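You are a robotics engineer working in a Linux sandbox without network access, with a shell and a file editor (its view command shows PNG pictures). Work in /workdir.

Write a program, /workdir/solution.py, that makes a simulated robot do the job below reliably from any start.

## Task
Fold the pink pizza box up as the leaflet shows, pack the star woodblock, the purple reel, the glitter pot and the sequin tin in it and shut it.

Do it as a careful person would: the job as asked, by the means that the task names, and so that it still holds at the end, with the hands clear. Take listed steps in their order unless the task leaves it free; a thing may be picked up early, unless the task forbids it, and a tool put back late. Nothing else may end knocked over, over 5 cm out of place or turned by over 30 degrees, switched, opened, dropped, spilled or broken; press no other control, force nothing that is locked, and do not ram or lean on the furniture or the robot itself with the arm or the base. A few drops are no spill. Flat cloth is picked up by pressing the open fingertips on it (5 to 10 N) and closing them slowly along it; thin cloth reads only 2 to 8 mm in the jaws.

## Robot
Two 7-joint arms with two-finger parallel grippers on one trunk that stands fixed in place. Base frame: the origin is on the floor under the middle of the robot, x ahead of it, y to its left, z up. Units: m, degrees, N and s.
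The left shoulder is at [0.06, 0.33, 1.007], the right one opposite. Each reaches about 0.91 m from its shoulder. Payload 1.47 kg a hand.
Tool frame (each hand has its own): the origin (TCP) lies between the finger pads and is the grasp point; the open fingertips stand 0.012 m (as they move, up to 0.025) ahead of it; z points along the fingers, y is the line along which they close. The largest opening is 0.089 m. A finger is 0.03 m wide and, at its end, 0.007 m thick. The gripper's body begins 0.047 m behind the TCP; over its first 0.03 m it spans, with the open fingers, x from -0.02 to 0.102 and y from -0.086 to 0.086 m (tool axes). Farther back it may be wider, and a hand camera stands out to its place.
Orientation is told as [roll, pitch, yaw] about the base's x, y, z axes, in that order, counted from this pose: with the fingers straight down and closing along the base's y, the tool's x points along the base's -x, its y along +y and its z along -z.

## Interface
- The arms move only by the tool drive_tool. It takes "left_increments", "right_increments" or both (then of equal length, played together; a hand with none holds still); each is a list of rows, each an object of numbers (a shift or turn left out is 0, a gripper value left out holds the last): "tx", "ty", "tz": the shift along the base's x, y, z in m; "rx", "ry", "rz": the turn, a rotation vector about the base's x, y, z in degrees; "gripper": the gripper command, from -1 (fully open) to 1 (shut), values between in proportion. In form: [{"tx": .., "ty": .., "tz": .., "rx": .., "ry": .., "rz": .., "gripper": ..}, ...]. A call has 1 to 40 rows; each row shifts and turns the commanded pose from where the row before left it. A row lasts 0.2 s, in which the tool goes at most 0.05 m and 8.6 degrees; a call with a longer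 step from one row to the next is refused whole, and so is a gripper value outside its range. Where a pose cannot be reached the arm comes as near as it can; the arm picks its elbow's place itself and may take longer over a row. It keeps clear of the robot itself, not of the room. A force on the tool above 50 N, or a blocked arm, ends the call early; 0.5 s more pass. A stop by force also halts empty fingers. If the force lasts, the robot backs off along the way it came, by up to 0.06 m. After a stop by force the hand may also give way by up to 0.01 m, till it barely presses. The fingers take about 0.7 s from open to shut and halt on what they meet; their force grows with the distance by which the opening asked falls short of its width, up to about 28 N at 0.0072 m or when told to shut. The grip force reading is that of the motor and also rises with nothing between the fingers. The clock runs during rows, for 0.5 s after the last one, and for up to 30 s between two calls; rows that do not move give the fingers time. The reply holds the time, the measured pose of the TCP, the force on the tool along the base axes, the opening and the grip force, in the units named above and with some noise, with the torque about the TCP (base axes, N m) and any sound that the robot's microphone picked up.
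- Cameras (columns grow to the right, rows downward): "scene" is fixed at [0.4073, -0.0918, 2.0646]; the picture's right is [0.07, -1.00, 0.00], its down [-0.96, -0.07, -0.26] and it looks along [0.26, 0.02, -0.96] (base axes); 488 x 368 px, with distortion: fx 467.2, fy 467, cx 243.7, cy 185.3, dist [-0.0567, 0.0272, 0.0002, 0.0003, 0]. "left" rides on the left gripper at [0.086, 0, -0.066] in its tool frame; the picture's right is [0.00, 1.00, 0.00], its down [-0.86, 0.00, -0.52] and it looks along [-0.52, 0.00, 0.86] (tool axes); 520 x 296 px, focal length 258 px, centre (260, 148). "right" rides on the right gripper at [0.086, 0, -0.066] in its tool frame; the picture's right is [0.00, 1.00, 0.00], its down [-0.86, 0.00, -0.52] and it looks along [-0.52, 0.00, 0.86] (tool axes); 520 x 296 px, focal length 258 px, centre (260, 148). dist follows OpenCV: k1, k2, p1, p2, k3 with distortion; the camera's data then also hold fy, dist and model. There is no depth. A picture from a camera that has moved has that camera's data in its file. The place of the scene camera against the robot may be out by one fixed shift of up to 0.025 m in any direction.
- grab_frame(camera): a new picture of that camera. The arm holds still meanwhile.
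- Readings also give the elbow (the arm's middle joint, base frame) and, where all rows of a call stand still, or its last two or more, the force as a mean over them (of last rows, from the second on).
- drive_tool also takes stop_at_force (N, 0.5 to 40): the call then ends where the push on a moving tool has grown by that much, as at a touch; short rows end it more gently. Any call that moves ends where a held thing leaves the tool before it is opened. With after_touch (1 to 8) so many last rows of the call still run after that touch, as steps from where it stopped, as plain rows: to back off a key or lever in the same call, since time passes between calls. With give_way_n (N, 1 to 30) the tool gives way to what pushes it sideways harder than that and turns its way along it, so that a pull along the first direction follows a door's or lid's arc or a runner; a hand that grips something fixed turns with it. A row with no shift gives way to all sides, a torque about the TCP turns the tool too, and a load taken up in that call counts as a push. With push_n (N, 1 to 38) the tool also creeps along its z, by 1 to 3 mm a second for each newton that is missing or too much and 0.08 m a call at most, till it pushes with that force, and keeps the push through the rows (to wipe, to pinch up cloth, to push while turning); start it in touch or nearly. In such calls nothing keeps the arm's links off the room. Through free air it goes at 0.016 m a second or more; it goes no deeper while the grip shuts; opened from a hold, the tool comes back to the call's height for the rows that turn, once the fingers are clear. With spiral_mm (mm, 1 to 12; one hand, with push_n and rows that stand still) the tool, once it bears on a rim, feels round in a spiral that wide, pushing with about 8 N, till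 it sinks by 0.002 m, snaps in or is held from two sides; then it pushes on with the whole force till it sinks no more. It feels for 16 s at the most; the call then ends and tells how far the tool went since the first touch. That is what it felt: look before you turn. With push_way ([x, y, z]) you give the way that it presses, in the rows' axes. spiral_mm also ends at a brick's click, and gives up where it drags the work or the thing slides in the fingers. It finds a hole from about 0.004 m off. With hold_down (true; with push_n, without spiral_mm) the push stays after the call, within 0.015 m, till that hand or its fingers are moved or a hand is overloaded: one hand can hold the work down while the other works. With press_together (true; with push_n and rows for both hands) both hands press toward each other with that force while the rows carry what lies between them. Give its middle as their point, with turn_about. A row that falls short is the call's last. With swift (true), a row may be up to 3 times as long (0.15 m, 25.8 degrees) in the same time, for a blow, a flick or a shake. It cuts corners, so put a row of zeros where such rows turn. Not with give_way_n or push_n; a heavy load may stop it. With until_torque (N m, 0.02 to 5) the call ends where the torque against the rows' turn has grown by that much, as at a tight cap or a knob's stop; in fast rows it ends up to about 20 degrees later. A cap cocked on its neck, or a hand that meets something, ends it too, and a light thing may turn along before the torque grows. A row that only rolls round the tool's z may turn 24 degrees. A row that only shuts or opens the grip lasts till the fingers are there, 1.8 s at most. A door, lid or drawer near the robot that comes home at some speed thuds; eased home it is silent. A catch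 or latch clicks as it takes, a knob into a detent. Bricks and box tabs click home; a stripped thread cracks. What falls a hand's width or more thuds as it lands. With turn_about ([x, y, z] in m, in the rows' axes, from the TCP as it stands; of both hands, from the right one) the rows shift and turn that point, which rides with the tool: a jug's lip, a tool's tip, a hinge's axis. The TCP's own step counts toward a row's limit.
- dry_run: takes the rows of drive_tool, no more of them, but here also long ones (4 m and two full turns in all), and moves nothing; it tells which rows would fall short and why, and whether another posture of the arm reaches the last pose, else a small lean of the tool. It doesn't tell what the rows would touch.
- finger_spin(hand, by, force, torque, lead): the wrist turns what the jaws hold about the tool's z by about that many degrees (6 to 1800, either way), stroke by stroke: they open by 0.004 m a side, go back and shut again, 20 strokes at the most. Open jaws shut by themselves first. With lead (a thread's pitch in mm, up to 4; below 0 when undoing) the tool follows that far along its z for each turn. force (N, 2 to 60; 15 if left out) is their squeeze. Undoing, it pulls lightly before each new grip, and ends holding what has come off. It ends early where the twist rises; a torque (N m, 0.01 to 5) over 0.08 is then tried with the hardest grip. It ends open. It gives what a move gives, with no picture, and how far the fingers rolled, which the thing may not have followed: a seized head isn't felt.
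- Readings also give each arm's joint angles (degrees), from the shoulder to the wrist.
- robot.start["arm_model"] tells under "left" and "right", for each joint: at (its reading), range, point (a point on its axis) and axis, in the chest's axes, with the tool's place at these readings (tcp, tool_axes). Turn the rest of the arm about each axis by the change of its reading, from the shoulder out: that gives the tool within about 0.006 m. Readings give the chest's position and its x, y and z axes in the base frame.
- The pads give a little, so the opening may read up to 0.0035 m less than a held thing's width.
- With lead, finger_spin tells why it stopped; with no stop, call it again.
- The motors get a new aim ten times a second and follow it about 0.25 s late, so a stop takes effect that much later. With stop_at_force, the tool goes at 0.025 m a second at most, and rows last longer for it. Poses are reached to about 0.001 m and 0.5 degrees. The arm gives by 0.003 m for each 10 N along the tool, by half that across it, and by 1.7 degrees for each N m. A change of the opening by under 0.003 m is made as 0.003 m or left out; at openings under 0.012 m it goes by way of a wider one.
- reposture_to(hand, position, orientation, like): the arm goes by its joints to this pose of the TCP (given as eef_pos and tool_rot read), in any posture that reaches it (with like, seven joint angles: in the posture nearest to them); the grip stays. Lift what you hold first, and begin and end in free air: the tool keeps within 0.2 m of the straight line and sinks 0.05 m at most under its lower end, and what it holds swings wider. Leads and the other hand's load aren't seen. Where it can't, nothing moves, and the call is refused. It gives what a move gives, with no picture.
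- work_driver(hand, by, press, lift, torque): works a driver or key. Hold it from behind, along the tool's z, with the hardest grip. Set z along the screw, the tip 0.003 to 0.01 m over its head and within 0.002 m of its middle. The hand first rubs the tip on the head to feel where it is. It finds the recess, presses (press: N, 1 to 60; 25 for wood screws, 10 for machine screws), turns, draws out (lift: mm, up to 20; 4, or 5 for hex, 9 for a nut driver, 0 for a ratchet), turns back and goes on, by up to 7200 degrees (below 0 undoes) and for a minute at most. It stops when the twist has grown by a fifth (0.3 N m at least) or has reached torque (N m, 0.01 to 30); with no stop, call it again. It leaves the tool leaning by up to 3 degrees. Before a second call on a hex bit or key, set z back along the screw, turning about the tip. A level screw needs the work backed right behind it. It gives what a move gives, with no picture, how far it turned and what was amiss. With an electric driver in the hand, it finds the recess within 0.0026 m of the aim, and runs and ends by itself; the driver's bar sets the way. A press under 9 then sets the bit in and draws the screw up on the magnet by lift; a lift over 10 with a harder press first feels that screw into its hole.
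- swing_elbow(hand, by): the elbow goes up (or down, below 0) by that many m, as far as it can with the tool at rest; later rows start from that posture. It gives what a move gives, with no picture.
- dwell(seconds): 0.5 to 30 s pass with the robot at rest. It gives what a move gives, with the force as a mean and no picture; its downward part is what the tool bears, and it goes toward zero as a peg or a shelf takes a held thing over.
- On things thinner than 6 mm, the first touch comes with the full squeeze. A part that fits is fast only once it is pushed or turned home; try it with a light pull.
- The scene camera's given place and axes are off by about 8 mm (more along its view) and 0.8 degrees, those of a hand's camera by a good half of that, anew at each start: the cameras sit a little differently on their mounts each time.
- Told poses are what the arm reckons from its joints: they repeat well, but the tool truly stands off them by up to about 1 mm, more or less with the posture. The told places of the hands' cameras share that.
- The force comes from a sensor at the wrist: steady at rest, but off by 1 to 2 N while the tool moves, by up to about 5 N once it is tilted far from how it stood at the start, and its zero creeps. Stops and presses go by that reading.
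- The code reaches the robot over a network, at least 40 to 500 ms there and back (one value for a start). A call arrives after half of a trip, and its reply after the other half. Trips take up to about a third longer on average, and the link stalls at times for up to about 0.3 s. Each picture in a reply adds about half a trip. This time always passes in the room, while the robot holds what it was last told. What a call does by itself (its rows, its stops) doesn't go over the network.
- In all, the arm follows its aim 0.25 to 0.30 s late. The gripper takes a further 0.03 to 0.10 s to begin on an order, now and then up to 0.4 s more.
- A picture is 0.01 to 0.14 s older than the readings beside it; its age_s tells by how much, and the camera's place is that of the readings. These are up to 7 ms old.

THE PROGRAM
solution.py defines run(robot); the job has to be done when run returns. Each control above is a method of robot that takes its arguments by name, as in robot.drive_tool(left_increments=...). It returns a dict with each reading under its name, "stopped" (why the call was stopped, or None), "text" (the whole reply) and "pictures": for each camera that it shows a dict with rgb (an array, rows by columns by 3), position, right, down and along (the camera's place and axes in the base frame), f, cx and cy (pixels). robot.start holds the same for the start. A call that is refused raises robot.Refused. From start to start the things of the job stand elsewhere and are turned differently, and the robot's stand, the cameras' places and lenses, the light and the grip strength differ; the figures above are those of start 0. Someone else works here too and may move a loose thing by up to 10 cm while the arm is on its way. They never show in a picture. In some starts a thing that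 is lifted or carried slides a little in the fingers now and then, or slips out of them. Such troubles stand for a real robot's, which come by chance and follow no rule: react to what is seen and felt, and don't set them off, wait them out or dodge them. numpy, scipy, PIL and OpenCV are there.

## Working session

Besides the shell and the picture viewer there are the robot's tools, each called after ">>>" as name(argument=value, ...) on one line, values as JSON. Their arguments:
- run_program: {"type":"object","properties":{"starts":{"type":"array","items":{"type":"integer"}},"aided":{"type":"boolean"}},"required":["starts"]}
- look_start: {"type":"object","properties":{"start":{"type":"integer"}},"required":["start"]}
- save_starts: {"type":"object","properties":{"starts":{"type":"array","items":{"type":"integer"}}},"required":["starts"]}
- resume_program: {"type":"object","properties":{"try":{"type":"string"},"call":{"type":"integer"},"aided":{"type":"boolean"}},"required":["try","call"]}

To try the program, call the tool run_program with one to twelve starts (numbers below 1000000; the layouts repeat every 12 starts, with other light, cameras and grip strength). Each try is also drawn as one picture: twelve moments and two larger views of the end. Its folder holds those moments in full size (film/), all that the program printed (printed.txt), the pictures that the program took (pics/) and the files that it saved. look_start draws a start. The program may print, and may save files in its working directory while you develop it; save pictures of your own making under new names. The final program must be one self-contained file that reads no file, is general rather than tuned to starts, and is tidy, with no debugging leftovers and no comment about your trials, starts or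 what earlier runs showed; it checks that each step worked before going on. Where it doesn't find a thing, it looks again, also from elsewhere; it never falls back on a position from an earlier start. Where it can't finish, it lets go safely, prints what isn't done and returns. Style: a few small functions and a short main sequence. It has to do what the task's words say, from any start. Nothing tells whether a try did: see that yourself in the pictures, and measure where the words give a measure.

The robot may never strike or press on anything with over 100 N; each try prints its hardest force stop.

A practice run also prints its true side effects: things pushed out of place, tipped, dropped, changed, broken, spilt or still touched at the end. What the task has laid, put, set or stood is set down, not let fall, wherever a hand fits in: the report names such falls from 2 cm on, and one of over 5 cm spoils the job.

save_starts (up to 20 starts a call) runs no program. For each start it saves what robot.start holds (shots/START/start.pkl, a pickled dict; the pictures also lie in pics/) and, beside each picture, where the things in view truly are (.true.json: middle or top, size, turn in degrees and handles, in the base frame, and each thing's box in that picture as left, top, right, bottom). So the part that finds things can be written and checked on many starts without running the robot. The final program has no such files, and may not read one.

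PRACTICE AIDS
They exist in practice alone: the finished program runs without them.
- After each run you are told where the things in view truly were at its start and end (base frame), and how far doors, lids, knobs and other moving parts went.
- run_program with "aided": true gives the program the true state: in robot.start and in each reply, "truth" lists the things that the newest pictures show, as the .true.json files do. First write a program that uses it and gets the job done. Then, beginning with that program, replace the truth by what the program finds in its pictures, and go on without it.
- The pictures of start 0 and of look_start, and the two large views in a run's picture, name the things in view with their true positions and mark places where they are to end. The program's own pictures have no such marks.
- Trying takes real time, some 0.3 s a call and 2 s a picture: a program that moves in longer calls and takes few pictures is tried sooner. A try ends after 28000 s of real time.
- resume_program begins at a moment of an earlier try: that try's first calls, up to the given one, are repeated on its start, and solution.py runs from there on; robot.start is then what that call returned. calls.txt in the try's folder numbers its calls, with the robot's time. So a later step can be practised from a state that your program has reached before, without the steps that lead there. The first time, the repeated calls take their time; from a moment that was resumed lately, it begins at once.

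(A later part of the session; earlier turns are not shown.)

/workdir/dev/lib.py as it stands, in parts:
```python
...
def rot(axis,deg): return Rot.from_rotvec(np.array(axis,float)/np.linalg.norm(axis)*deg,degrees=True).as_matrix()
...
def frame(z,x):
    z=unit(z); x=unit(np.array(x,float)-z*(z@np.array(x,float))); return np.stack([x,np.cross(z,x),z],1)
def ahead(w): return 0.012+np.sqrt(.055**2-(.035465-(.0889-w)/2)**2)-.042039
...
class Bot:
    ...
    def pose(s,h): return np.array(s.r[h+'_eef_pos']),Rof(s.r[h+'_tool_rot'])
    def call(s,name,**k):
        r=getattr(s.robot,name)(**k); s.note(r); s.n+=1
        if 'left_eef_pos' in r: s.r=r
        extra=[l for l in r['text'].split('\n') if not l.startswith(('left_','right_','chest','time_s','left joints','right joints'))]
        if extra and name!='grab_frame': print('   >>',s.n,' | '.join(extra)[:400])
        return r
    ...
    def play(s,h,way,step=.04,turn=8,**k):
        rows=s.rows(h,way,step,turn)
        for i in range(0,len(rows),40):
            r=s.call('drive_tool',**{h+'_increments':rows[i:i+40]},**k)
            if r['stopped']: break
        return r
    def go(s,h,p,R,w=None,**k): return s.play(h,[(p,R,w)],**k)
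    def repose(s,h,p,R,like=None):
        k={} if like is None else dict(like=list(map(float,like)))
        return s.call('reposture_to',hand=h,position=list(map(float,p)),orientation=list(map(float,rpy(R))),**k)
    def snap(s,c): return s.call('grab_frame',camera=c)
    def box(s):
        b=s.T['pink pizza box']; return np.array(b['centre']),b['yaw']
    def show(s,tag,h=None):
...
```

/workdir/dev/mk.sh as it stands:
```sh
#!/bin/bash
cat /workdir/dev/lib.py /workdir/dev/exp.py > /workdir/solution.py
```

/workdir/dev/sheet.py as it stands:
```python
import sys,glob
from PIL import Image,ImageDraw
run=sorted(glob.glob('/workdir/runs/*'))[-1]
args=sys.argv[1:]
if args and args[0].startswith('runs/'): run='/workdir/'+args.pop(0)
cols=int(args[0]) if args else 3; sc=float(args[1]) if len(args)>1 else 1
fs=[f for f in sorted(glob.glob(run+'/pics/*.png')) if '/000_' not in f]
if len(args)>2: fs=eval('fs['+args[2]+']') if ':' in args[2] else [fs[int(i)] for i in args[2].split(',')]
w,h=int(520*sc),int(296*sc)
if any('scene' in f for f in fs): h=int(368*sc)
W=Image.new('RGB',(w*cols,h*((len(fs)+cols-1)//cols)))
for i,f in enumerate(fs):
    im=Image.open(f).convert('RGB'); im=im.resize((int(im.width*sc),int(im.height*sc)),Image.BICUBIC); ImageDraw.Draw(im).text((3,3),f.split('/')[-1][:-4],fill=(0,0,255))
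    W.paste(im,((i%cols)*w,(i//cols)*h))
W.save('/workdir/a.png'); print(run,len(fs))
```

>>> resume_program(try="003_start0", call=9, aided=true)

```text
start 0: the program ran to its end; ended at 38 s after 10 calls; force stops 0; side effects: kit box lid is still touched; kit box left side is still touched; picture: runs/004_start0/film.png
truly, at the start (base frame, m): pink pizza box middle [0.672, -0.222, 0.741], turned 10.0 degrees; star woodblock middle [0.779, 0.016, 0.752], turned -37.0 degrees; pink pizza box inside top [0.672, -0.22, 0.743], turned 10.0 degrees; purple reel middle [0.697, 0.182, 0.75], turned -25.0 degrees; glitter pot middle [0.612, 0.229, 0.752], turned 99.0 degrees; sequin tin middle [0.882, -0.176, 0.75], turned -95.0 degrees; pink pizza box left back ear middle [0.554, -0.137, 0.741], turned to 0.0 degrees (shut 90.0, open 0.0); pink pizza box left side middle [0.573, -0.24, 0.741], turned to 0.0 degrees (shut 90.0, open 0.0); pink pizza box left lid wing middle [0.545, -0.033, 0.741], turned to 0.0 degrees (shut 90.0, open 0.0); pink pizza box left front ear middle [0.592, -0.345, 0.741], turned to 0.0 degrees (shut 90.0, open 0.0); pink pizza box back wall middle [0.653, -0.118, 0.741], turned to -0.0 degrees (shut 90.0, open 0.0); pink pizza box lid middle [0.635, -0.019, 0.741], turned to 0.0 degrees (shut 90.0, open 0.0); pink pizza box lid flap middle [0.618, 0.075, 0.741], turned to 0.0 degrees (shut 90.0, open 0.0); pink pizza box front wall middle [0.691, -0.326, 0.741], turned to -0.0 degrees (shut 90.0, open 0.0); pink pizza box wall top middle [0.695, -0.348, 0.741], turned to 0.0 degrees (shut 90.0, open 0.0); pink pizza box inner wall middle [0.699, -0.37, 0.741], turned to 0.0 degrees (shut 90.0, open 0.0)
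truly, at the end (base frame, m): pink pizza box middle [0.678, -0.223, 0.753], turned 11.0 degrees; star woodblock middle [0.779, 0.016, 0.752], turned -37.0 degrees; pink pizza box inside top [0.678, -0.221, 0.755], turned 11.0 degrees; purple reel middle [0.697, 0.182, 0.75], turned -25.0 degrees; glitter pot middle [0.612, 0.229, 0.752], turned 99.0 degrees; sequin tin middle [0.882, -0.176, 0.75], turned -95.0 degrees; pink pizza box left side middle [0.579, -0.242, 0.754], turned to 1.3 degrees (shut 90.0, open 0.0); pink pizza box lid middle [0.639, -0.021, 0.741], turned to 4.7 degrees (shut 90.0, open 0.0); pink pizza box back wall middle [0.658, -0.119, 0.743], turned to 1.1 degrees (shut 90.0, open 0.0); pink pizza box left front ear middle [0.6, -0.346, 0.764], turned to 0.0 degrees (shut 90.0, open 0.0); pink pizza box left lid wing middle [0.549, -0.035, 0.741], turned to 0.0 degrees (shut 90.0, open 0.0); pink pizza box right lid wing middle [0.728, -0.001, 0.741], turned to 0.0 degrees (shut 90.0, open 0.0); pink pizza box left back ear middle [0.56, -0.139, 0.744], turned to 1.3 degrees (shut 90.0, open 0.0); pink pizza box right back ear middle [0.757, -0.101, 0.743], turned to 1.4 degrees (shut 90.0, open 0.0); pink pizza box front wall middle [0.698, -0.326, 0.764], turned to 0.0 degrees (shut 90.0, open 0.0); pink pizza box wall top middle [0.702, -0.348, 0.766], turned to 0.0 degrees (shut 90.0, open 0.0)
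truly, parts that move: pink pizza box left back ear turns from 90 (shut) to 0 (open) degrees: 0 at the start, 0 to 1.3 on the way, 1.3 at the end; pink pizza box left side turns from 90 (shut) to 0 (open) degrees: 0 at the start, 0 to 1.3 on the way, 1.3 at the end; pink pizza box left lid wing turns from 90 (shut) to 0 (open) degrees: 0 at the start, 0 to 0 on the way, 0 at the end; pink pizza box left front ear turns from 90 (shut) to 0 (open) degrees: 0 at the start, 0 to 0 on the way, 0 at the end; pink pizza box back wall turns from 90 (shut) to 0 (open) degrees: -0 at the start, -0 to 1.1 on the way, 1.1 at the end; pink pizza box lid turns from 90 (shut) to 0 (open) degrees: 0 at the start, 0 to 4.7 on the way, 4.7 at the end; pink pizza box lid flap turns from 90 (shut) to 0 (open) degrees: 0 at the start, 0 to 0 on the way, 0 at the end; pink pizza box front wall turns from 90 (shut) to 0 (open) degrees: -0 at the start, -0 to -0 on the way, 0 at the end
   >> 2 stopped in row 9 (right hand): the force on the tool changed by as much as was asked; the commanded pose now lies on the row's line, as far along as the tool got
[2] t=26.5 touch R p=[0.5699, -0.2618, 0.7662] r=[-6.0, 0.2, 100.4] F=[-0.4, 0.2, 0.1] w=0.0403 g=0.0
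        [([0.674, -0.223, 0.742], 10.0, 0)] {}
tip [-0.1268 -0.0197  0.0004]
[3] t=27.9 up R p=[0.5698, -0.2617, 0.7664] r=[-6.1, 0.2, 100.4] F=[-0.2, 0.0, 0.1] w=0.0403 g=0.1
        [([0.674, -0.223, 0.742], 10.0, 0)] {}
   >> 4 stopped in row 12 (right hand): the force on the tool changed by as much as was asked; the commanded pose now lies on the row's line, as far along as the tool got
[4] t=31.1 in R p=[0.5789, -0.2604, 0.7665] r=[-6.1, 0.2, 100.4] F=[0.0, -0.1, 0.1] w=0.0403 g=0.0
        [([0.676, -0.223, 0.742], 10.0, 0)] {}
tip [-0.1176 -0.0199  0.0007]
[7] t=34.2 lift R p=[0.5823, -0.2599, 0.7718] r=[-5.8, 0.2, 100.4] F=[-3.3, -1.4, -0.5] w=0.0408 g=1.7
        [([0.678, -0.223, 0.746], 11.0, 2)] {'left side': 0.6, 'lid': 2.2}
[9] t=37.0 lift R p=[0.5824, -0.2591, 0.7797] r=[-5.8, 0.2, 100.5] F=[-3.6, -0.4, -0.9] w=0.0411 g=2.0
        [([0.678, -0.223, 0.753], 11.0, 6)] {'left side': 1.3, 'lid': 4.6, 'back wall': 1.1, 'left back ear': 1.3, 'right back ear': 1.4}
tip [-0.1141 -0.0193  0.014 ]
```

```bash
cd /workdir; python3 dev/sheet.py 2 1.4
```

```text
/workdir/runs/004_start0 4
```

View /workdir/a.png

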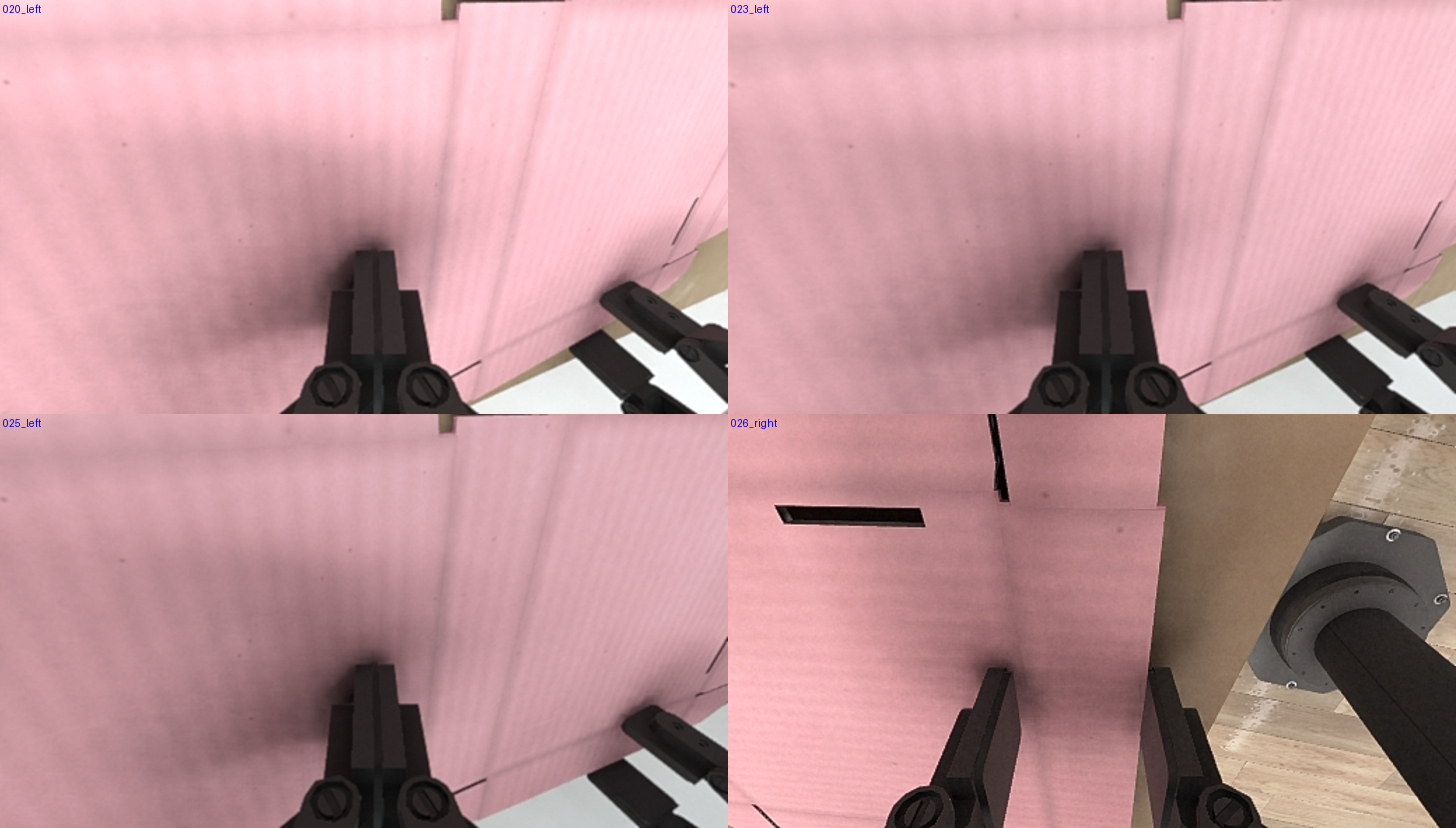

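```bash
cd /workdir; cat > dev/exp.py <<'EOF'
def run(robot):
    b=Bot(robot); c,_=b.box(); c[2]=.74; B=rot(UP,10.3); X,Y=B[:,0],B[:,1]
    P=lambda x,y,z:c+B@np.array([x,y,z])
    RL=frame(-UP-Y+.3*X,UP)
    b.repose('left',P(-.02,.1,.15),RL)
    tip=P(-.02,.055,.003); b.go('left',tip+UP*.015-RL[:,2]*ahead(0),RL,0)
    p,_=b.pose('left'); b.go('left',p-UP*.03,RL,stop_at_force=3,step=.004); b.show('touch','left')
    b.call('drive_tool',left_increments=[{}]*8,push_n=18,hold_down=True,push_way=[0,0,-1]); b.show('hold','left')
    w=.04; a=6
    RR=rot(Y,-a)@frame(-UP,-Y); sg=np.sign(RR[:,1]@X)
    tcp=lambda e,R,w:e-R[:,2]*ahead(w)+sg*R[:,1]*w/2
    def tipnow():
        p,R=b.pose('right'); return (p+R[:,2]*ahead(w)-sg*R[:,1]*w/2-c)@B
    y=-.04
    b.repose('right',P(-.1,y,.12),RR)
    b.go('right',tcp(P(-.127,y,.008),RR,w),RR,w); b.snap('right')
    p,_=b.pose('right'); b.go('right',p-UP*.02,RR,stop_at_force=3,step=.002)
    b.call('drive_tool',right_increments=[{'tz':.0007},{},{}])
    b.call('drive_tool',right_increments=[dict(tx=X[0]*.001,ty=X[1]*.001)]*15,stop_at_force=2); b.show('in','right'); print(tipnow())
    b.call('drive_tool',right_increments=[{}]*3+[dict(tz=.001)]*6,push_n=4,push_way=list(X)); b.show('lift','right'); print(tipnow())
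    b.call('drive_tool',right_increments=[dict(tz=.001)]*8,push_n=4,push_way=list(X)); b.show('lift','right'); print(tipnow())
    x0=b.T['left side']['pivot']; x0=((np.array(x0)-c)@B)[0]
    h=.016
    for ang in (45,70,90,110,130,150):
        x=x0-(h-.0015)/np.tan(np.radians(ang))-.0015/np.sin(np.radians(ang))
        b.play('right',[(tcp(P(x,y,h),RR,w),RR)],step=.004); b.show(f'to {ang}','right')
        b.play('right',[(tcp(P(x0-.042,y,h),RR,.04),RR)] if ang<80 else [(tcp(P(x0-.03,y,h),RR,.07),RR,.07)],step=.008)
        if ang>80: w=.07
        b.show('back','right')
    b.snap('right'); b.show('back','right')
    for i in range(3): b.call('dwell',seconds=10); b.show('wait','right')
EOF
dev/mk.sh
```

```text
(no output)
```

>>> run_program(starts=[0], aided=true)

```text
start 0: the program ran to its end; ended at 86 s after 28 calls; force stops 0; side effects: kit box is still touched; picture: runs/005_start0/film.png
truly, at the start (base frame, m): pink pizza box middle [0.672, -0.222, 0.741], turned 10.0 degrees; star woodblock middle [0.779, 0.016, 0.752], turned -37.0 degrees; pink pizza box inside top [0.672, -0.22, 0.743], turned 10.0 degrees; purple reel middle [0.697, 0.182, 0.75], turned -25.0 degrees; glitter pot middle [0.612, 0.229, 0.752], turned 99.0 degrees; sequin tin middle [0.882, -0.176, 0.75], turned -95.0 degrees; pink pizza box left back ear middle [0.554, -0.137, 0.741], turned to 0.0 degrees (shut 90.0, open 0.0); pink pizza box left side middle [0.573, -0.24, 0.741], turned to 0.0 degrees (shut 90.0, open 0.0); pink pizza box left lid wing middle [0.545, -0.033, 0.741], turned to 0.0 degrees (shut 90.0, open 0.0); pink pizza box left front ear middle [0.592, -0.345, 0.741], turned to 0.0 degrees (shut 90.0, open 0.0); pink pizza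 box back wall middle [0.653, -0.118, 0.741], turned to -0.0 degrees (shut 90.0, open 0.0); pink pizza box lid middle [0.635, -0.019, 0.741], turned to 0.0 degrees (shut 90.0, open 0.0); pink pizza box lid flap middle [0.618, 0.075, 0.741], turned to 0.0 degrees (shut 90.0, open 0.0); pink pizza box front wall middle [0.691, -0.326, 0.741], turned to -0.0 degrees (shut 90.0, open 0.0); pink pizza box wall top middle [0.695, -0.348, 0.741], turned to 0.0 degrees (shut 90.0, open 0.0); pink pizza box inner wall middle [0.699, -0.37, 0.741], turned to 0.0 degrees (shut 90.0, open 0.0)
truly, at the end (base frame, m): pink pizza box middle [0.676, -0.226, 0.741], turned 10.0 degrees; star woodblock middle [0.779, 0.016, 0.752], turned -37.0 degrees; pink pizza box inside top [0.676, -0.224, 0.743], turned 10.0 degrees; purple reel middle [0.697, 0.182, 0.75], turned -25.0 degrees; glitter pot middle [0.612, 0.229, 0.752], turned 99.0 degrees; sequin tin middle [0.882, -0.176, 0.75], turned -95.0 degrees; pink pizza box back wall middle [0.658, -0.122, 0.742], turned to 0.0 degrees (shut 90.0, open 0.0); pink pizza box left side middle [0.577, -0.243, 0.741], turned to 0.0 degrees (shut 90.0, open 0.0); pink pizza box left front ear middle [0.596, -0.348, 0.742], turned to 0.0 degrees (shut 90.0, open 0.0); pink pizza box left back ear middle [0.559, -0.14, 0.742], turned to 0.0 degrees (shut 90.0, open 0.0); pink pizza box front wall middle [0.695, -0.33, 0.742], turned to -0.0 degrees (shut 90.0, open 0.0); pink pizza box wall top middle [0.699, -0.352, 0.742], turned to -0.0 degrees (shut 90.0, open 0.0); pink pizza box right back ear middle [0.757, -0.105, 0.742], turned to 0.0 degrees (shut 90.0, open 0.0); pink pizza box lid middle [0.64, -0.023, 0.742], turned to -0.0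 degrees (shut 90.0, open 0.0); pink pizza box inner wall middle [0.702, -0.374, 0.742], turned to -0.0 degrees (shut 90.0, open 0.0); pink pizza box right side middle [0.775, -0.208, 0.742], turned to 0.0 degrees (shut 90.0, open 0.0)
truly, parts that move: pink pizza box left back ear turns from 90 (shut) to 0 (open) degrees: 0 at the start, 0 to 0 on the way, 0 at the end; pink pizza box left side turns from 90 (shut) to 0 (open) degrees: 0 at the start, 0 to 0 on the way, 0 at the end; pink pizza box left lid wing turns from 90 (shut) to 0 (open) degrees: 0 at the start, 0 to 0 on the way, 0 at the end; pink pizza box left front ear turns from 90 (shut) to 0 (open) degrees: 0 at the start, 0 to 0 on the way, 0 at the end; pink pizza box back wall turns from 90 (shut) to 0 (open) degrees: -0 at the start, -0 to -0 on the way, 0 at the end; pink pizza box lid turns from 90 (shut) to 0 (open) degrees: 0 at the start, 0 to 0 on the way, -0 at the end; pink pizza box lid flap turns from 90 (shut) to 0 (open) degrees: 0 at the start, 0 to 0 on the way, 0 at the end; pink pizza box front wall turns from 90 (shut) to 0 (open) degrees: -0 at the start, -0 to -0 on the way, -0 at the end
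 100.3] F=[-0.2, 0.2, 0.0] w=0.0403 g=0.0
        [([0.675, -0.225, 0.741], 10.0, 0)] {}
[-0.0938 -0.0394  0.0148]
[13] t=28.1 to 45 R p=[0.6017, -0.2754, 0.7825] r=[-6.3, 0.0, 100.3] F=[0.0, 0.2, -0.1] w=0.0403 g=0.0
        [([0.676, -0.225, 0.741], 10.0, 0)] {}
[14] t=29.7 back R p=[0.5774, -0.2802, 0.7814] r=[-5.9, 0.0, 100.3] F=[-0.1, 0.2, 0.1] w=0.0403 g=0.0
        [([0.676, -0.225, 0.741], 10.0, 0)] {}
[15] t=32.3 to 70 R p=[0.6122, -0.2743, 0.7812] r=[-5.8, 0.0, 100.3] F=[-0.1, 0.1, 0.4] w=0.0403 g=0.1
        [([0.676, -0.225, 0.741], 10.0, 0)] {}
[16] t=34.2 back R p=[0.5766, -0.2785, 0.7821] r=[-5.9, 0.0, 100.3] F=[0.1, 0.0, 0.1] w=0.0403 g=0.1
        [([0.676, -0.225, 0.741], 10.0, 0)] {}
[17] t=37.2 to 90 R p=[0.6178, -0.2732, 0.7815] r=[-6.4, 0.1, 100.3] F=[0.4, 0.5, 0.1] w=0.0403 g=0.0
        [([0.676, -0.225, 0.741], 10.0, 0)] {}
[18] t=38.4 back R p=[0.6037, -0.2748, 0.7782] r=[-6.0, 0.0, 100.3] F=[-0.1, -0.1, 0.5] w=0.0705 g=0.0
        [([0.676, -0.225, 0.741], 10.0, 0)] {}
[19] t=41.0 to 110 R p=[0.6372, -0.2688, 0.7783] r=[-5.9, 0.1, 100.3] F=[0.2, 0.1, 0.3] w=0.0705 g=0.1
        [([0.676, -0.225, 0.741], 10.0, 0)] {}
[20] t=42.9 back R p=[0.6041, -0.2748, 0.778] r=[-5.9, 0.0, 100.3] F=[0.0, 0.0, 0.2] w=0.0705 g=0.1
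        [([0.676, -0.225, 0.741], 10.0, 0)] {}
[21] t=45.9 to 130 R p=[0.6437, -0.2683, 0.7772] r=[-5.9, 0.1, 100.3] F=[0.1, 0.3, 0.3] w=0.0705 g=0.0
        [([0.676, -0.225, 0.741], 10.0, 0)] {}
[22] t=47.7 back R p=[0.6045, -0.275, 0.7788] r=[-6.1, 0.1, 100.2] F=[0.1, 0.2, 0.3] w=0.0705 g=0.0
        [([0.676, -0.226, 0.741], 10.0, 0)] {}
[23] t=51.1 to 150 R p=[0.6549, -0.2657, 0.7773] r=[-6.0, 0.1, 100.3] F=[0.0, 0.3, 0.2] w=0.0705 g=0.1
        [([0.676, -0.226, 0.741], 10.0, 0)] {}
[24] t=53.4 back R p=[0.6045, -0.2749, 0.7779] r=[-6.2, -0.5, 100.3] F=[0.1, 0.2, 0.3] w=0.0705 g=0.0
        [([0.676, -0.226, 0.741], 10.0, 0)] {}
[25] t=53.4 back R p=[0.6045, -0.2749, 0.7779] r=[-6.2, -0.5, 100.3] F=[0.1, 0.2, 0.3] w=0.0705 g=0.0
        [([0.676, -0.226, 0.741], 10.0, 0)] {}
[26] t=64.5 wait R p=[0.6047, -0.2751, 0.7778] r=[-6.2, -0.4, 100.3] F=[0.1, 0.3, 0.2] w=0.0705 g=0.1
        [([0.676, -0.226, 0.741], 10.0, 0)] {}
[27] t=75.3 wait R p=[0.6047, -0.2751, 0.7778] r=[-6.2, -0.4, 100.3] F=[0.3, 0.4, 0.3] w=0.0705 g=0.1
        [([0.676, -0.226, 0.741], 10.0, 0)] {}
[28] t=86.1 wait R p=[0.6047, -0.2751, 0.7778] r=[-6.2, -0.4, 100.3] F=[0.3, 0.3, 0.2] w=0.0705 g=0.0
        [([0.676, -0.226, 0.741], 10.0, 0)] {}
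```

```bash
cd /workdir; head -n 22 $(ls -d runs/* | tail -1)/printed.txt
```

```text
   >> 3 stopped in row 3 (left hand): the force on the tool changed by as much as was asked; the commanded pose now lies on the row's line, as far along as the tool got
[3] t=5.9 touch L p=[0.6348, -0.1554, 0.7707] r=[0.1, 46.0, 116.8] F=[-0.1, 0.4, 0.9] w=0.0 g=21.8
        [([0.672, -0.223, 0.741], 10.0, 0)] {}
[4] t=8.3 hold L p=[0.6362, -0.157, 0.7701] r=[-0.5, 47.0, 116.5] F=[-5.1, 4.0, 18.0] w=0.0 g=21.7
        [([0.674, -0.224, 0.741], 10.0, 0)] {}
   >> 8 stopped in row 6 (right hand): the force on the tool changed by as much as was asked; the commanded pose now lies on the row's line, as far along as the tool got
   >> 10 stopped in row 13 (right hand): the force on the tool changed by as much as was asked; the commanded pose now lies on the row's line, as far along as the tool got
[10] t=22.0 in R p=[0.5828, -0.2786, 0.7682] r=[-5.7, 0.0, 100.3] F=[-0.8, -0.1, 2.4] w=0.0403 g=0.2
        [([0.675, -0.225, 0.741], 10.0, 0)] {}
[-0.1154 -0.0397  0.0025]
[11] t=24.6 lift R p=[0.5913, -0.2768, 0.7728] r=[-5.8, 0.0, 100.3] F=[-0.2, 0.2, 0.0] w=0.0403 g=0.1
        [([0.675, -0.225, 0.741], 10.0, 0)] {}
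[-0.1067 -0.0395  0.0071]
[12] t=27.0 lift R p=[0.604, -0.2744, 0.7805] r=[-5.8, 0.0, 100.3] F=[-0.2, 0.2, 0.0] w=0.0403 g=0.0
        [([0.675, -0.225, 0.741], 10.0, 0)] {}
[-0.0938 -0.0394  0.0148]
[13] t=28.1 to 45 R p=[0.6017, -0.2754, 0.7825] r=[-6.3, 0.0, 100.3] F=[0.0, 0.2, -0.1] w=0.0403 g=0.0
        [([0.676, -0.225, 0.741], 10.0, 0)] {}
[14] t=29.7 back R p=[0.5774, -0.2802, 0.7814] r=[-5.9, 0.0, 100.3] F=[-0.1, 0.2, 0.1] w=0.0403 g=0.0
        [([0.676, -0.225, 0.741], 10.0, 0)] {}
[15] t=32.3 to 70 R p=[0.6122, -0.2743, 0.7812] r=[-5.8, 0.0, 100.3] F=[-0.1, 0.1, 0.4] w=0.0403 g=0.1
        [([0.676, -0.225, 0.741], 10.0, 0)] {}
```

```bash
cd /workdir; cat > dev/exp.py <<'EOF'
def run(robot):
    b=Bot(robot)
    p0,_=b.pose('right'); cmd=np.zeros(3)
    def mv(d,n=1,z=0,**k):
        d=np.array(d)/1000.
        b.call('drive_tool',right_increments=[dict(zip(('tx','ty','tz'),map(float,d/n)))]*n+[{}]*z,**k); cmd[:]+=d
        p,_=b.pose('right'); print(d*1000,n,z,'err',np.round((p-p0-cmd)*1000,1),b.r['right_tool_rot'],b.r['right_ft_force'])
    mv([0,0,0],3); mv([0,0,10],2); mv([0,0,0],3); mv([0,0,0],8)
    for i in range(4): mv([0,0,-.5])
    for i in range(4): mv([0,0,.5])
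    for i in range(3): mv([1,0,0])
    for i in range(3): mv([-1,0,0])
    mv([10,0,0],10); mv([-10,0,0],10); mv([10,0,0],1); mv([-10,0,0],1); mv([0,0,0],5)
    mv([0,30,0],1); mv([0,-30,0],1,3); mv([0,0,-10],10); mv([0,0,10],10,3)
EOF
dev/mk.sh
```

```text
(no output)
```

>>> resume_program(try="005_start0", call=7)

```text
start 0: the program ran to its end; ended at 55 s after 27 calls; force stops 0; side effects: kit box is still touched; picture: runs/006_start0/film.png
truly, at the start (base frame, m): pink pizza box middle [0.672, -0.222, 0.741], turned 10.0 degrees; star woodblock middle [0.779, 0.016, 0.752], turned -37.0 degrees; pink pizza box inside top [0.672, -0.22, 0.743], turned 10.0 degrees; purple reel middle [0.697, 0.182, 0.75], turned -25.0 degrees; glitter pot middle [0.612, 0.229, 0.752], turned 99.0 degrees; sequin tin middle [0.882, -0.176, 0.75], turned -95.0 degrees; pink pizza box left back ear middle [0.554, -0.137, 0.741], turned to 0.0 degrees (shut 90.0, open 0.0); pink pizza box left side middle [0.573, -0.24, 0.741], turned to 0.0 degrees (shut 90.0, open 0.0); pink pizza box left lid wing middle [0.545, -0.033, 0.741], turned to 0.0 degrees (shut 90.0, open 0.0); pink pizza box left front ear middle [0.592, -0.345, 0.741], turned to 0.0 degrees (shut 90.0, open 0.0); pink pizza box back wall middle [0.653, -0.118, 0.741], turned to -0.0 degrees (shut 90.0, open 0.0); pink pizza box lid middle [0.635, -0.019, 0.741], turned to 0.0 degrees (shut 90.0, open 0.0); pink pizza box lid flap middle [0.618, 0.075, 0.741], turned to 0.0 degrees (shut 90.0, open 0.0); pink pizza box front wall middle [0.691, -0.326, 0.741], turned to -0.0 degrees (shut 90.0, open 0.0); pink pizza box wall top middle [0.695, -0.348, 0.741], turned to 0.0 degrees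 (shut 90.0, open 0.0); pink pizza box inner wall middle [0.699, -0.37, 0.741], turned to 0.0 degrees (shut 90.0, open 0.0)
truly, at the end (base frame, m): pink pizza box middle [0.676, -0.226, 0.741], turned 10.0 degrees; star woodblock middle [0.779, 0.016, 0.752], turned -37.0 degrees; pink pizza box inside top [0.676, -0.224, 0.743], turned 10.0 degrees; purple reel middle [0.697, 0.182, 0.75], turned -25.0 degrees; glitter pot middle [0.612, 0.229, 0.752], turned 99.0 degrees; sequin tin middle [0.882, -0.176, 0.75], turned -95.0 degrees; pink pizza box back wall middle [0.658, -0.121, 0.742], turned to 0.0 degrees (shut 90.0, open 0.0); pink pizza box left side middle [0.577, -0.243, 0.742], turned to 0.0 degrees (shut 90.0, open 0.0); pink pizza box left front ear middle [0.596, -0.348, 0.742], turned to 0.0 degrees (shut 90.0, open 0.0); pink pizza box left back ear middle [0.559, -0.14, 0.742], turned to 0.0 degrees (shut 90.0, open 0.0); pink pizza box right back ear middle [0.756, -0.105, 0.742], turned to 0.0 degrees (shut 90.0, open 0.0); pink pizza box lid middle [0.64, -0.023, 0.742], turned to -0.0 degrees (shut 90.0, open 0.0); pink pizza box front wall middle [0.695, -0.33, 0.742], turned to -0.0 degrees (shut 90.0, open 0.0); pink pizza box right side middle [0.775, -0.208, 0.742], turned to 0.0 degrees (shut 90.0, open 0.0); pink pizza box wall top middle [0.699, -0.352, 0.742], turned to -0.0 degrees (shut 90.0, open 0.0); pink pizza box left lid wing middle [0.55, -0.036, 0.742], turned to -0.0 degrees (shut 90.0, open 0.0)
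truly, parts that move: pink pizza box left back ear turns from 90 (shut) to 0 (open) degrees: 0 at the start, 0 to 0 on the way, 0 at the end; pink pizza box left side turns from 90 (shut) to 0 (open) degrees: 0 at the start, 0 to 0 on the way, 0 at the end; pink pizza box left lid wing turns from 90 (shut) to 0 (open) degrees: 0 at the start, 0 to 0 on the way, -0 at the end; pink pizza box left front ear turns from 90 (shut) to 0 (open) degrees: 0 at the start, 0 to 0 on the way, 0 at the end; pink pizza box back wall turns from 90 (shut) to 0 (open) degrees: -0 at the start, -0 to -0 on the way, 0 at the end; pink pizza box lid turns from 90 (shut) to 0 (open) degrees: 0 at the start, 0 to 0 on the way, -0 at the end; pink pizza box lid flap turns from 90 (shut) to 0 (open) degrees: 0 at the start, 0 to 0 on the way, 0 at the end; pink pizza box front wall turns from 90 (shut) to 0 (open) degrees: -0 at the start, -0 to -0 on the way, -0 at the end
[0. 0. 0.] 3 0 err [0.1 0.  0.3] [-5.8, -0.2, 100.5] [-0.1, 0.0, 0.3]
[ 0.  0. 10.] 2 0 err [0.4 0.4 0.4] [-5.8, -0.2, 100.5] [-0.1, -0.2, 0.2]
[0. 0. 0.] 3 0 err [0.3 0.4 0.1] [-5.8, -0.2, 100.5] [-0.1, 0.1, 0.1]
[0. 0. 0.] 8 0 err [0.3 0.4 0.1] [-5.8, -0.2, 100.5] [-0.1, 0.0, 0.0]
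[ 0.   0.  -0.5] 1 0 err [ 0.3  0.6 -0.1] [-5.8, -0.2, 100.5] [-0.2, 0.0, -0.2]
[ 0.   0.  -0.5] 1 0 err [0.4 0.7 0.4] [-5.8, -0.2, 100.5] [0.0, 0.0, 0.2]
[ 0.   0.  -0.5] 1 0 err [-0.2  0.7  0.1] [-5.8, -0.2, 100.5] [-0.3, 0.2, 0.2]
[ 0.   0.  -0.5] 1 0 err [-0.2  0.6  0.7] [-5.8, -0.2, 100.5] [-0.1, 0.1, 0.1]
[0.  0.  0.5] 1 0 err [-0.2  0.6  0.2] [-5.8, -0.2, 100.5] [-0.2, 0.4, 0.2]
[0.  0.  0.5] 1 0 err [-0.2  0.7 -0.3] [-5.8, -0.2, 100.5] [-0.1, 0.1, 0.2]
[0.  0.  0.5] 1 0 err [-0.5  0.5  0.4] [-5.8, -0.2, 100.5] [0.0, 0.0, 0.0]
[0.  0.  0.5] 1 0 err [-0.5  0.5 -0.2] [-5.8, -0.2, 100.5] [0.0, 0.2, 0.1]
[1. 0. 0.] 1 0 err [-0.6  0.8  0.2] [-5.8, -0.2, 100.5] [0.0, -0.1, 0.2]
[1. 0. 0.] 1 0 err [-0.2  0.1 -0.4] [-5.7, -0.2, 100.5] [-0.1, 0.3, 0.1]
[1. 0. 0.] 1 0 err [-0.1  0.4  0.2] [-5.8, -0.2, 100.5] [-0.2, 0.1, 0.2]
[-1.  0.  0.] 1 0 err [0.6 0.5 0.5] [-5.8, -0.2, 100.5] [0.0, 0.1, 0.3]
[-1.  0.  0.] 1 0 err [-0.3  0.4  0.1] [-5.8, -0.2, 100.5] [-0.2, 0.1, 0.1]
[-1.  0.  0.] 1 0 err [0.4 0.4 0.3] [-5.8, -0.2, 100.5] [-0.1, 0.2, 0.1]
[10.  0.  0.] 10 0 err [-0.5  0.8  0.2] [-5.8, -0.2, 100.5] [0.1, 0.0, 0.4]
[-10.   0.   0.] 10 0 err [0.  0.4 0.1] [-5.8, -0.2, 100.5] [0.2, 0.1, 0.3]
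[10.  0.  0.] 1 0 err [-0.1  0.6 -0.5] [-5.7, -0.2, 100.5] [0.1, -0.2, 0.1]
[-10.   0.   0.] 1 0 err [0.2 0.6 0.2] [-5.8, -0.2, 100.5] [0.0, 0.8, 0.3]
[0. 0. 0.] 5 0 err [0.2 0.6 0.3] [-5.8, -0.2, 100.5] [0.2, 0.1, 0.2]
[ 0. 30.  0.] 1 0 err [-0.4  0.8  0. ] [-5.7, -0.1, 100.4] [0.3, -0.2, 0.2]
[  0. -30.   0.] 1 3 err [-0.1  0.8 -0.3] [-5.8, -0.1, 100.4] [0.2, 0.1, 0.4]
[  0.   0. -10.] 10 0 err [-0.3  0.6  0.1] [-5.8, -0.1, 100.4] [0.4, 0.5, 0.4]
[ 0.  0. 10.] 10 3 err [-0.2  0.2  0.3] [-5.8, -0.1, 100.4] [0.1, 0.2, 0.2]
```

```bash
cd /workdir; cat > dev/exp.py <<'EOF'
def run(robot):
    b=Bot(robot); c,_=b.box(); c[2]=.74; B=rot(UP,10.3); X,Y=B[:,0],B[:,1]
    P=lambda x,y,z:c+B@np.array([x,y,z])
    w=.04; a=6
    RR=rot(Y,-a)@frame(-UP,-Y); sg=np.sign(RR[:,1]@X)
    tcp=lambda e,R,w:e-R[:,2]*ahead(w)+sg*R[:,1]*w/2
    def say(tag):
        p,R=b.pose('right'); e=(p+R[:,2]*ahead(w)-sg*R[:,1]*w/2-c)@B
        print(tag,np.round(e*1000,1),np.round(np.array(b.r['right_ft_force'])@B,1),b.T['left side']['now'],b.T['pink pizza box']['centre'],b.T['pink pizza box']['tilt'])
    y=-.04; b.snap('right'); say('s')
    p,_=b.pose('right'); b.go('right',p-UP*.02,RR,stop_at_force=3,step=.002); say('touch')
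    b.call('drive_tool',right_increments=[{'tz':-.001},{},{}]); say('press')
    b.call('drive_tool',right_increments=[{}]*10,push_n=5,push_way=list(X)); say('in')
    b.call('drive_tool',right_increments=[dict(tz=.001)]*6,push_n=5,push_way=list(X)); say('lift')
    b.call('drive_tool',right_increments=[dict(tz=.001)]*5,push_n=5,push_way=list(X)); say('lift')
    b.call('drive_tool',right_increments=[dict(tz=.001)]*5,push_n=5,push_way=list(X)); say('lift')
    x0=b.T['left side']['pivot']; x0=((np.array(x0)-c)@B)[0]
    h=.016
    for ang in (45,70,90,110,130,150):
        x=x0-(h-.0015)/np.tan(np.radians(ang))-.0015/np.sin(np.radians(ang))
        b.play('right',[(tcp(P(x,y,h),RR,w),RR)],step=.004); say(f'to {ang}')
        b.play('right',[(tcp(P(x0-.042,y,h),RR,.04),RR)] if ang<60 else [(tcp(P(x0-.03,y,h),RR,.07),RR,.07)],step=.008)
        if ang>60: w=.07
        say('back')
    b.snap('right')
    for i in range(3): b.call('dwell',seconds=10); say('wait')
EOF
dev/mk.sh
```

```text
(no output)
```

>>> resume_program(try="005_start0", call=7, aided=true)

```text
start 0: the program ran to its end; ended at 86 s after 23 calls; force stops 0; side effects: kit box is still touched; picture: runs/007_start0/film.png
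truly, at the start (base frame, m): pink pizza box middle [0.672, -0.222, 0.741], turned 10.0 degrees; star woodblock middle [0.779, 0.016, 0.752], turned -37.0 degrees; pink pizza box inside top [0.672, -0.22, 0.743], turned 10.0 degrees; purple reel middle [0.697, 0.182, 0.75], turned -25.0 degrees; glitter pot middle [0.612, 0.229, 0.752], turned 99.0 degrees; sequin tin middle [0.882, -0.176, 0.75], turned -95.0 degrees; pink pizza box left back ear middle [0.554, -0.137, 0.741], turned to 0.0 degrees (shut 90.0, open 0.0); pink pizza box left side middle [0.573, -0.24, 0.741], turned to 0.0 degrees (shut 90.0, open 0.0); pink pizza box left lid wing middle [0.545, -0.033, 0.741], turned to 0.0 degrees (shut 90.0, open 0.0); pink pizza box left front ear middle [0.592, -0.345, 0.741], turned to 0.0 degrees (shut 90.0, open 0.0); pink pizza box back wall middle [0.653, -0.118, 0.741], turned to -0.0 degrees (shut 90.0, open 0.0); pink pizza box lid middle [0.635, -0.019, 0.741], turned to 0.0 degrees (shut 90.0, open 0.0); pink pizza box lid flap middle [0.618, 0.075, 0.741], turned to 0.0 degrees (shut 90.0, open 0.0); pink pizza box front wall middle [0.691, -0.326, 0.741], turned to -0.0 degrees (shut 90.0, open 0.0); pink pizza box wall top middle [0.695, -0.348, 0.741], turned to 0.0 degrees (shut 90.0, open 0.0); pink pizza box inner wall middle [0.699, -0.37, 0.741], turned to 0.0 degrees (shut 90.0, open 0.0)
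truly, at the end (base frame, m): pink pizza box middle [0.676, -0.226, 0.741], turned 10.0 degrees; star woodblock middle [0.779, 0.016, 0.752], turned -37.0 degrees; pink pizza box inside top [0.676, -0.224, 0.743], turned 10.0 degrees; purple reel middle [0.697, 0.182, 0.75], turned -25.0 degrees; glitter pot middle [0.612, 0.229, 0.752], turned 99.0 degrees; sequin tin middle [0.882, -0.176, 0.75], turned -95.0 degrees; pink pizza box back wall middle [0.658, -0.122, 0.742], turned to 0.0 degrees (shut 90.0, open 0.0); pink pizza box left side middle [0.577, -0.243, 0.741], turned to 0.0 degrees (shut 90.0, open 0.0); pink pizza box left front ear middle [0.596, -0.348, 0.742], turned to -0.0 degrees (shut 90.0, open 0.0); pink pizza box left back ear middle [0.559, -0.14, 0.742], turned to 0.0 degrees (shut 90.0, open 0.0); pink pizza box front wall middle [0.695, -0.33, 0.742], turned to -0.0 degrees (shut 90.0, open 0.0); pink pizza box wall top middle [0.699, -0.352, 0.742], turned to -0.0 degrees (shut 90.0, open 0.0); pink pizza box right back ear middle [0.757, -0.105, 0.742], turned to 0.0 degrees (shut 90.0, open 0.0); pink pizza box lid middle [0.64, -0.023, 0.742], turned to -0.0 degrees (shut 90.0, open 0.0); pink pizza box inner wall middle [0.702, -0.374, 0.742], turned to -0.0 degrees (shut 90.0, open 0.0); pink pizza box right side middle [0.775, -0.208, 0.742], turned to 0.0 degrees (shut 90.0, open 0.0)
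truly, parts that move: pink pizza box left back ear turns from 90 (shut) to 0 (open) degrees: 0 at the start, 0 to 0 on the way, 0 at the end; pink pizza box left side turns from 90 (shut) to 0 (open) degrees: 0 at the start, 0 to 0 on the way, 0 at the end; pink pizza box left lid wing turns from 90 (shut) to 0 (open) degrees: 0 at the start, 0 to 0 on the way, 0 at the end; pink pizza box left front ear turns from 90 (shut) to 0 (open) degrees: 0 at the start, 0 to 0 on the way, -0 at the end; pink pizza box back wall turns from 90 (shut) to 0 (open) degrees: -0 at the start, -0 to -0 on the way, 0 at the end; pink pizza box lid turns from 90 (shut) to 0 (open) degrees: 0 at the start, 0 to 0 on the way, -0 at the end; pink pizza box lid flap turns from 90 (shut) to 0 (open) degrees: 0 at the start, 0 to 0 on the way, 0 at the end; pink pizza box front wall turns from 90 (shut) to 0 (open) degrees: -0 at the start, -0 to -0 on the way, -0 at the end
s [-129.8  -36.6    8. ] [-0.2  0.1  0.2] 0.0 [0.675, -0.225, 0.741] 0
   >> 2 stopped in row 6 (right hand): the force on the tool changed by as much as was asked; the commanded pose now lies on the row's line, as far along as the tool got
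touch [-128.8  -35.2    0.8] [-0.5 -0.   0.1] 0.0 [0.675, -0.225, 0.741] 0
press [-129.4  -35.9    0.7] [0.2 0.7 1.4] 0.0 [0.675, -0.225, 0.741] 0
in [-120.8  -36.9    0.5] [-1.7  0.1  2.8] 0.0 [0.675, -0.225, 0.741] 0
lift [-111.8  -36.3    5.2] [-0.   0.3  0. ] 0.0 [0.675, -0.225, 0.741] 0
lift [-101.6  -36.3   11. ] [0.  0.  0.1] 0.0 [0.675, -0.225, 0.741] 0
lift [-91.7 -36.6  15.2] [-0.3  0.5  0. ] 0.0 [0.675, -0.225, 0.741] 0
to 45 [-98.5 -39.9  15.6] [-0.1  0.1  0.1] 0.0 [0.676, -0.225, 0.741] 0
back [-123.   -39.6   16.7] [-0.1  0.1  0.2] 0.0 [0.676, -0.225, 0.741] 0
to 70 [-87.7 -40.4  15.8] [-0.3  0.2  0.1] 0.0 [0.676, -0.225, 0.741] 0
back [-111.4  -39.7   16.1] [ 0.1 -0.   0.4] 0.0 [0.676, -0.225, 0.741] 0
to 90 [-83.5 -40.   16.3] [-0.2  0.1  0.1] 0.0 [0.676, -0.225, 0.741] 0
back [-110.7  -40.4   15.6] [0.1 0.1 0.2] 0.0 [0.676, -0.225, 0.741] 0
to 110 [-77.4 -39.7  15.4] [0.  0.  0.1] 0.0 [0.676, -0.225, 0.741] 0
back [-112.1  -40.3   16.2] [ 0.1 -0.   0.2] 0.0 [0.676, -0.225, 0.741] 0
to 130 [-70.7 -40.2  16.1] [0.1 0.1 0.1] 0.0 [0.676, -0.226, 0.741] 0
back [-111.5  -39.7   16. ] [0.2 0.2 0. ] 0.0 [0.676, -0.226, 0.741] 0
to 150 [-58.6 -39.3  16. ] [0.1 0.3 0.3] 0.0 [0.676, -0.226, 0.741] 0
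back [-112.1  -40.1   16.8] [0.2 0.3 0.2] 0.0 [0.676, -0.226, 0.741] 0
wait [-112.   -40.2   16.8] [0.5 0.3 0.5] 0.0 [0.676, -0.226, 0.741] 0
wait [-112.   -40.2   16.8] [-0.   0.3  0.4] 0.0 [0.676, -0.226, 0.741] 0
wait [-112.   -40.2   16.8] [0.2 0.4 0.3] 0.0 [0.676, -0.226, 0.741] 0
```

```bash
cd /workdir; sed -i "s|b.call('drive_tool',right_increments=\[{}\]\*10,push_n=5,push_way=list(X)); say('in')|b.call('drive_tool',right_increments=[{}]*22,push_n=6,push_way=list(X)); say('in')|" dev/exp.py; dev/mk.sh
```

```text
(no output)
```

>>> resume_program(try="005_start0", call=7, aided=true)

```text
start 0: the program ran to its end; ended at 89 s after 23 calls; force stops 0; side effects: kit box is still touched; picture: runs/008_start0/film.png
truly, at the start (base frame, m): pink pizza box middle [0.672, -0.222, 0.741], turned 10.0 degrees; star woodblock middle [0.779, 0.016, 0.752], turned -37.0 degrees; pink pizza box inside top [0.672, -0.22, 0.743], turned 10.0 degrees; purple reel middle [0.697, 0.182, 0.75], turned -25.0 degrees; glitter pot middle [0.612, 0.229, 0.752], turned 99.0 degrees; sequin tin middle [0.882, -0.176, 0.75], turned -95.0 degrees; pink pizza box left back ear middle [0.554, -0.137, 0.741], turned to 0.0 degrees (shut 90.0, open 0.0); pink pizza box left side middle [0.573, -0.24, 0.741], turned to 0.0 degrees (shut 90.0, open 0.0); pink pizza box left lid wing middle [0.545, -0.033, 0.741], turned to 0.0 degrees (shut 90.0, open 0.0); pink pizza box left front ear middle [0.592, -0.345, 0.741], turned to 0.0 degrees (shut 90.0, open 0.0); pink pizza box back wall middle [0.653, -0.118, 0.741], turned to -0.0 degrees (shut 90.0, open 0.0); pink pizza box lid middle [0.635, -0.019, 0.741], turned to 0.0 degrees (shut 90.0, open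 0.0); pink pizza box lid flap middle [0.618, 0.075, 0.741], turned to 0.0 degrees (shut 90.0, open 0.0); pink pizza box front wall middle [0.691, -0.326, 0.741], turned to -0.0 degrees (shut 90.0, open 0.0); pink pizza box wall top middle [0.695, -0.348, 0.741], turned to 0.0 degrees (shut 90.0, open 0.0); pink pizza box inner wall middle [0.699, -0.37, 0.741], turned to 0.0 degrees (shut 90.0, open 0.0)
truly, at the end (base frame, m): pink pizza box middle [0.677, -0.225, 0.741], turned 11.0 degrees; star woodblock middle [0.779, 0.016, 0.752], turned -37.0 degrees; pink pizza box inside top [0.677, -0.223, 0.743], turned 11.0 degrees; purple reel middle [0.697, 0.182, 0.75], turned -25.0 degrees; glitter pot middle [0.612, 0.229, 0.752], turned 99.0 degrees; sequin tin middle [0.882, -0.176, 0.75], turned -95.0 degrees; pink pizza box back wall middle [0.658, -0.121, 0.742], turned to 0.0 degrees (shut 90.0, open 0.0); pink pizza box left side middle [0.578, -0.244, 0.742], turned to 1.0 degrees (shut 90.0, open 0.0); pink pizza box left front ear middle [0.598, -0.348, 0.742], turned to -0.0 degrees (shut 90.0, open 0.0); pink pizza box left back ear middle [0.559, -0.14, 0.742], turned to 0.0 degrees (shut 90.0, open 0.0); pink pizza box front wall middle [0.696, -0.329, 0.742], turned to -0.0 degrees (shut 90.0, open 0.0); pink pizza box wall top middle [0.701, -0.351, 0.742], turned to -0.0 degrees (shut 90.0, open 0.0); pink pizza box right back ear middle [0.756, -0.104, 0.742], turned to 0.0 degrees (shut 90.0, open 0.0); pink pizza box lid middle [0.639, -0.022, 0.742], turned to -0.0 degrees (shut 90.0, open 0.0); pink pizza box inner wall middle [0.705, -0.373, 0.742], turned to -0.0 degrees (shut 90.0, open 0.0); pink pizza box right side middle [0.776,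 -0.207, 0.742], turned to 0.0 degrees (shut 90.0, open 0.0)
truly, parts that move: pink pizza box left back ear turns from 90 (shut) to 0 (open) degrees: 0 at the start, 0 to 0 on the way, 0 at the end; pink pizza box left side turns from 90 (shut) to 0 (open) degrees: 0 at the start, 0 to 3 on the way, 1 at the end; pink pizza box left lid wing turns from 90 (shut) to 0 (open) degrees: 0 at the start, 0 to 0 on the way, 0 at the end; pink pizza box left front ear turns from 90 (shut) to 0 (open) degrees: 0 at the start, 0 to 0 on the way, -0 at the end; pink pizza box back wall turns from 90 (shut) to 0 (open) degrees: -0 at the start, -0 to -0 on the way, 0 at the end; pink pizza box lid turns from 90 (shut) to 0 (open) degrees: 0 at the start, 0 to 0 on the way, -0 at the end; pink pizza box lid flap turns from 90 (shut) to 0 (open) degrees: 0 at the start, 0 to 0 on the way, 0 at the end; pink pizza box front wall turns from 90 (shut) to 0 (open) degrees: -0 at the start, -0 to -0 on the way, -0 at the end
s [-129.8  -36.6    8. ] [-0.2  0.1  0.2] 0.0 [0.675, -0.225, 0.741] 0
   >> 2 stopped in row 6 (right hand): the force on the tool changed by as much as was asked; the commanded pose now lies on the row's line, as far along as the tool got
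touch [-128.8  -35.2    0.8] [-0.5 -0.   0.1] 0.0 [0.675, -0.225, 0.741] 0
press [-129.4  -35.9    0.7] [0.4 0.6 1.2] 0.0 [0.675, -0.225, 0.741] 0
in [-117.6  -36.7    0.4] [-5.9 -0.4  5.1] -0.0 [0.676, -0.225, 0.741] 0
lift [-116.4  -36.9    2.6] [-4.2 -0.7 -1.2] 3.0 [0.677, -0.225, 0.741] 0
lift [-108.7  -36.2   10. ] [0.  0.2 0.1] 1.0 [0.677, -0.225, 0.741] 0
lift [-98.2 -36.1  15.4] [-0.1  0.1  0.2] 1.0 [0.677, -0.225, 0.741] 0
to 45 [-95.4 -40.2  16. ] [0.2 0.3 0. ] 1.0 [0.677, -0.225, 0.741] 0
back [-121.8  -40.1   15.7] [0.  0.1 0.1] 1.0 [0.677, -0.225, 0.741] 0
to 70 [-86.7 -39.5  15.8] [0.3 0.3 0.2] 1.0 [0.677, -0.225, 0.741] 0
back [-109.6  -40.3   16.7] [0.  0.2 0.2] 1.0 [0.677, -0.225, 0.741] 0
to 90 [-80.9 -40.6  16. ] [0.  0.1 0.2] 1.0 [0.677, -0.225, 0.741] 0
back [-109.2  -40.1   15.4] [0.  0.1 0.2] 1.0 [0.677, -0.225, 0.741] 0
to 110 [-75.5 -40.2  16.8] [-0.2 -0.1  0.2] 1.0 [0.677, -0.225, 0.741] 0
back [-109.8  -39.1   15.7] [ 0.1 -0.   0.2] 1.0 [0.677, -0.225, 0.741] 0
to 130 [-68.9 -40.9  16.2] [-0.1  0.2  0.5] 1.0 [0.677, -0.225, 0.741] 0
back [-110.2  -39.9   16.1] [-0.   0.3  0.3] 1.0 [0.677, -0.225, 0.741] 0
to 150 [-57.1 -39.6  16.1] [0.  0.2 0.3] 1.0 [0.677, -0.225, 0.741] 0
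back [-109.7  -39.8   15.8] [0.1 0.2 0.2] 1.0 [0.677, -0.225, 0.741] 0
wait [-109.8  -39.5   15.6] [0.3 0.3 0.1] 1.0 [0.677, -0.225, 0.741] 0
wait [-109.7  -39.5   15.6] [0.2 0.2 0.3] 1.0 [0.677, -0.225, 0.741] 0
wait [-109.7  -39.5   15.6] [0.3 0.2 0.2] 1.0 [0.677, -0.225, 0.741] 0
```

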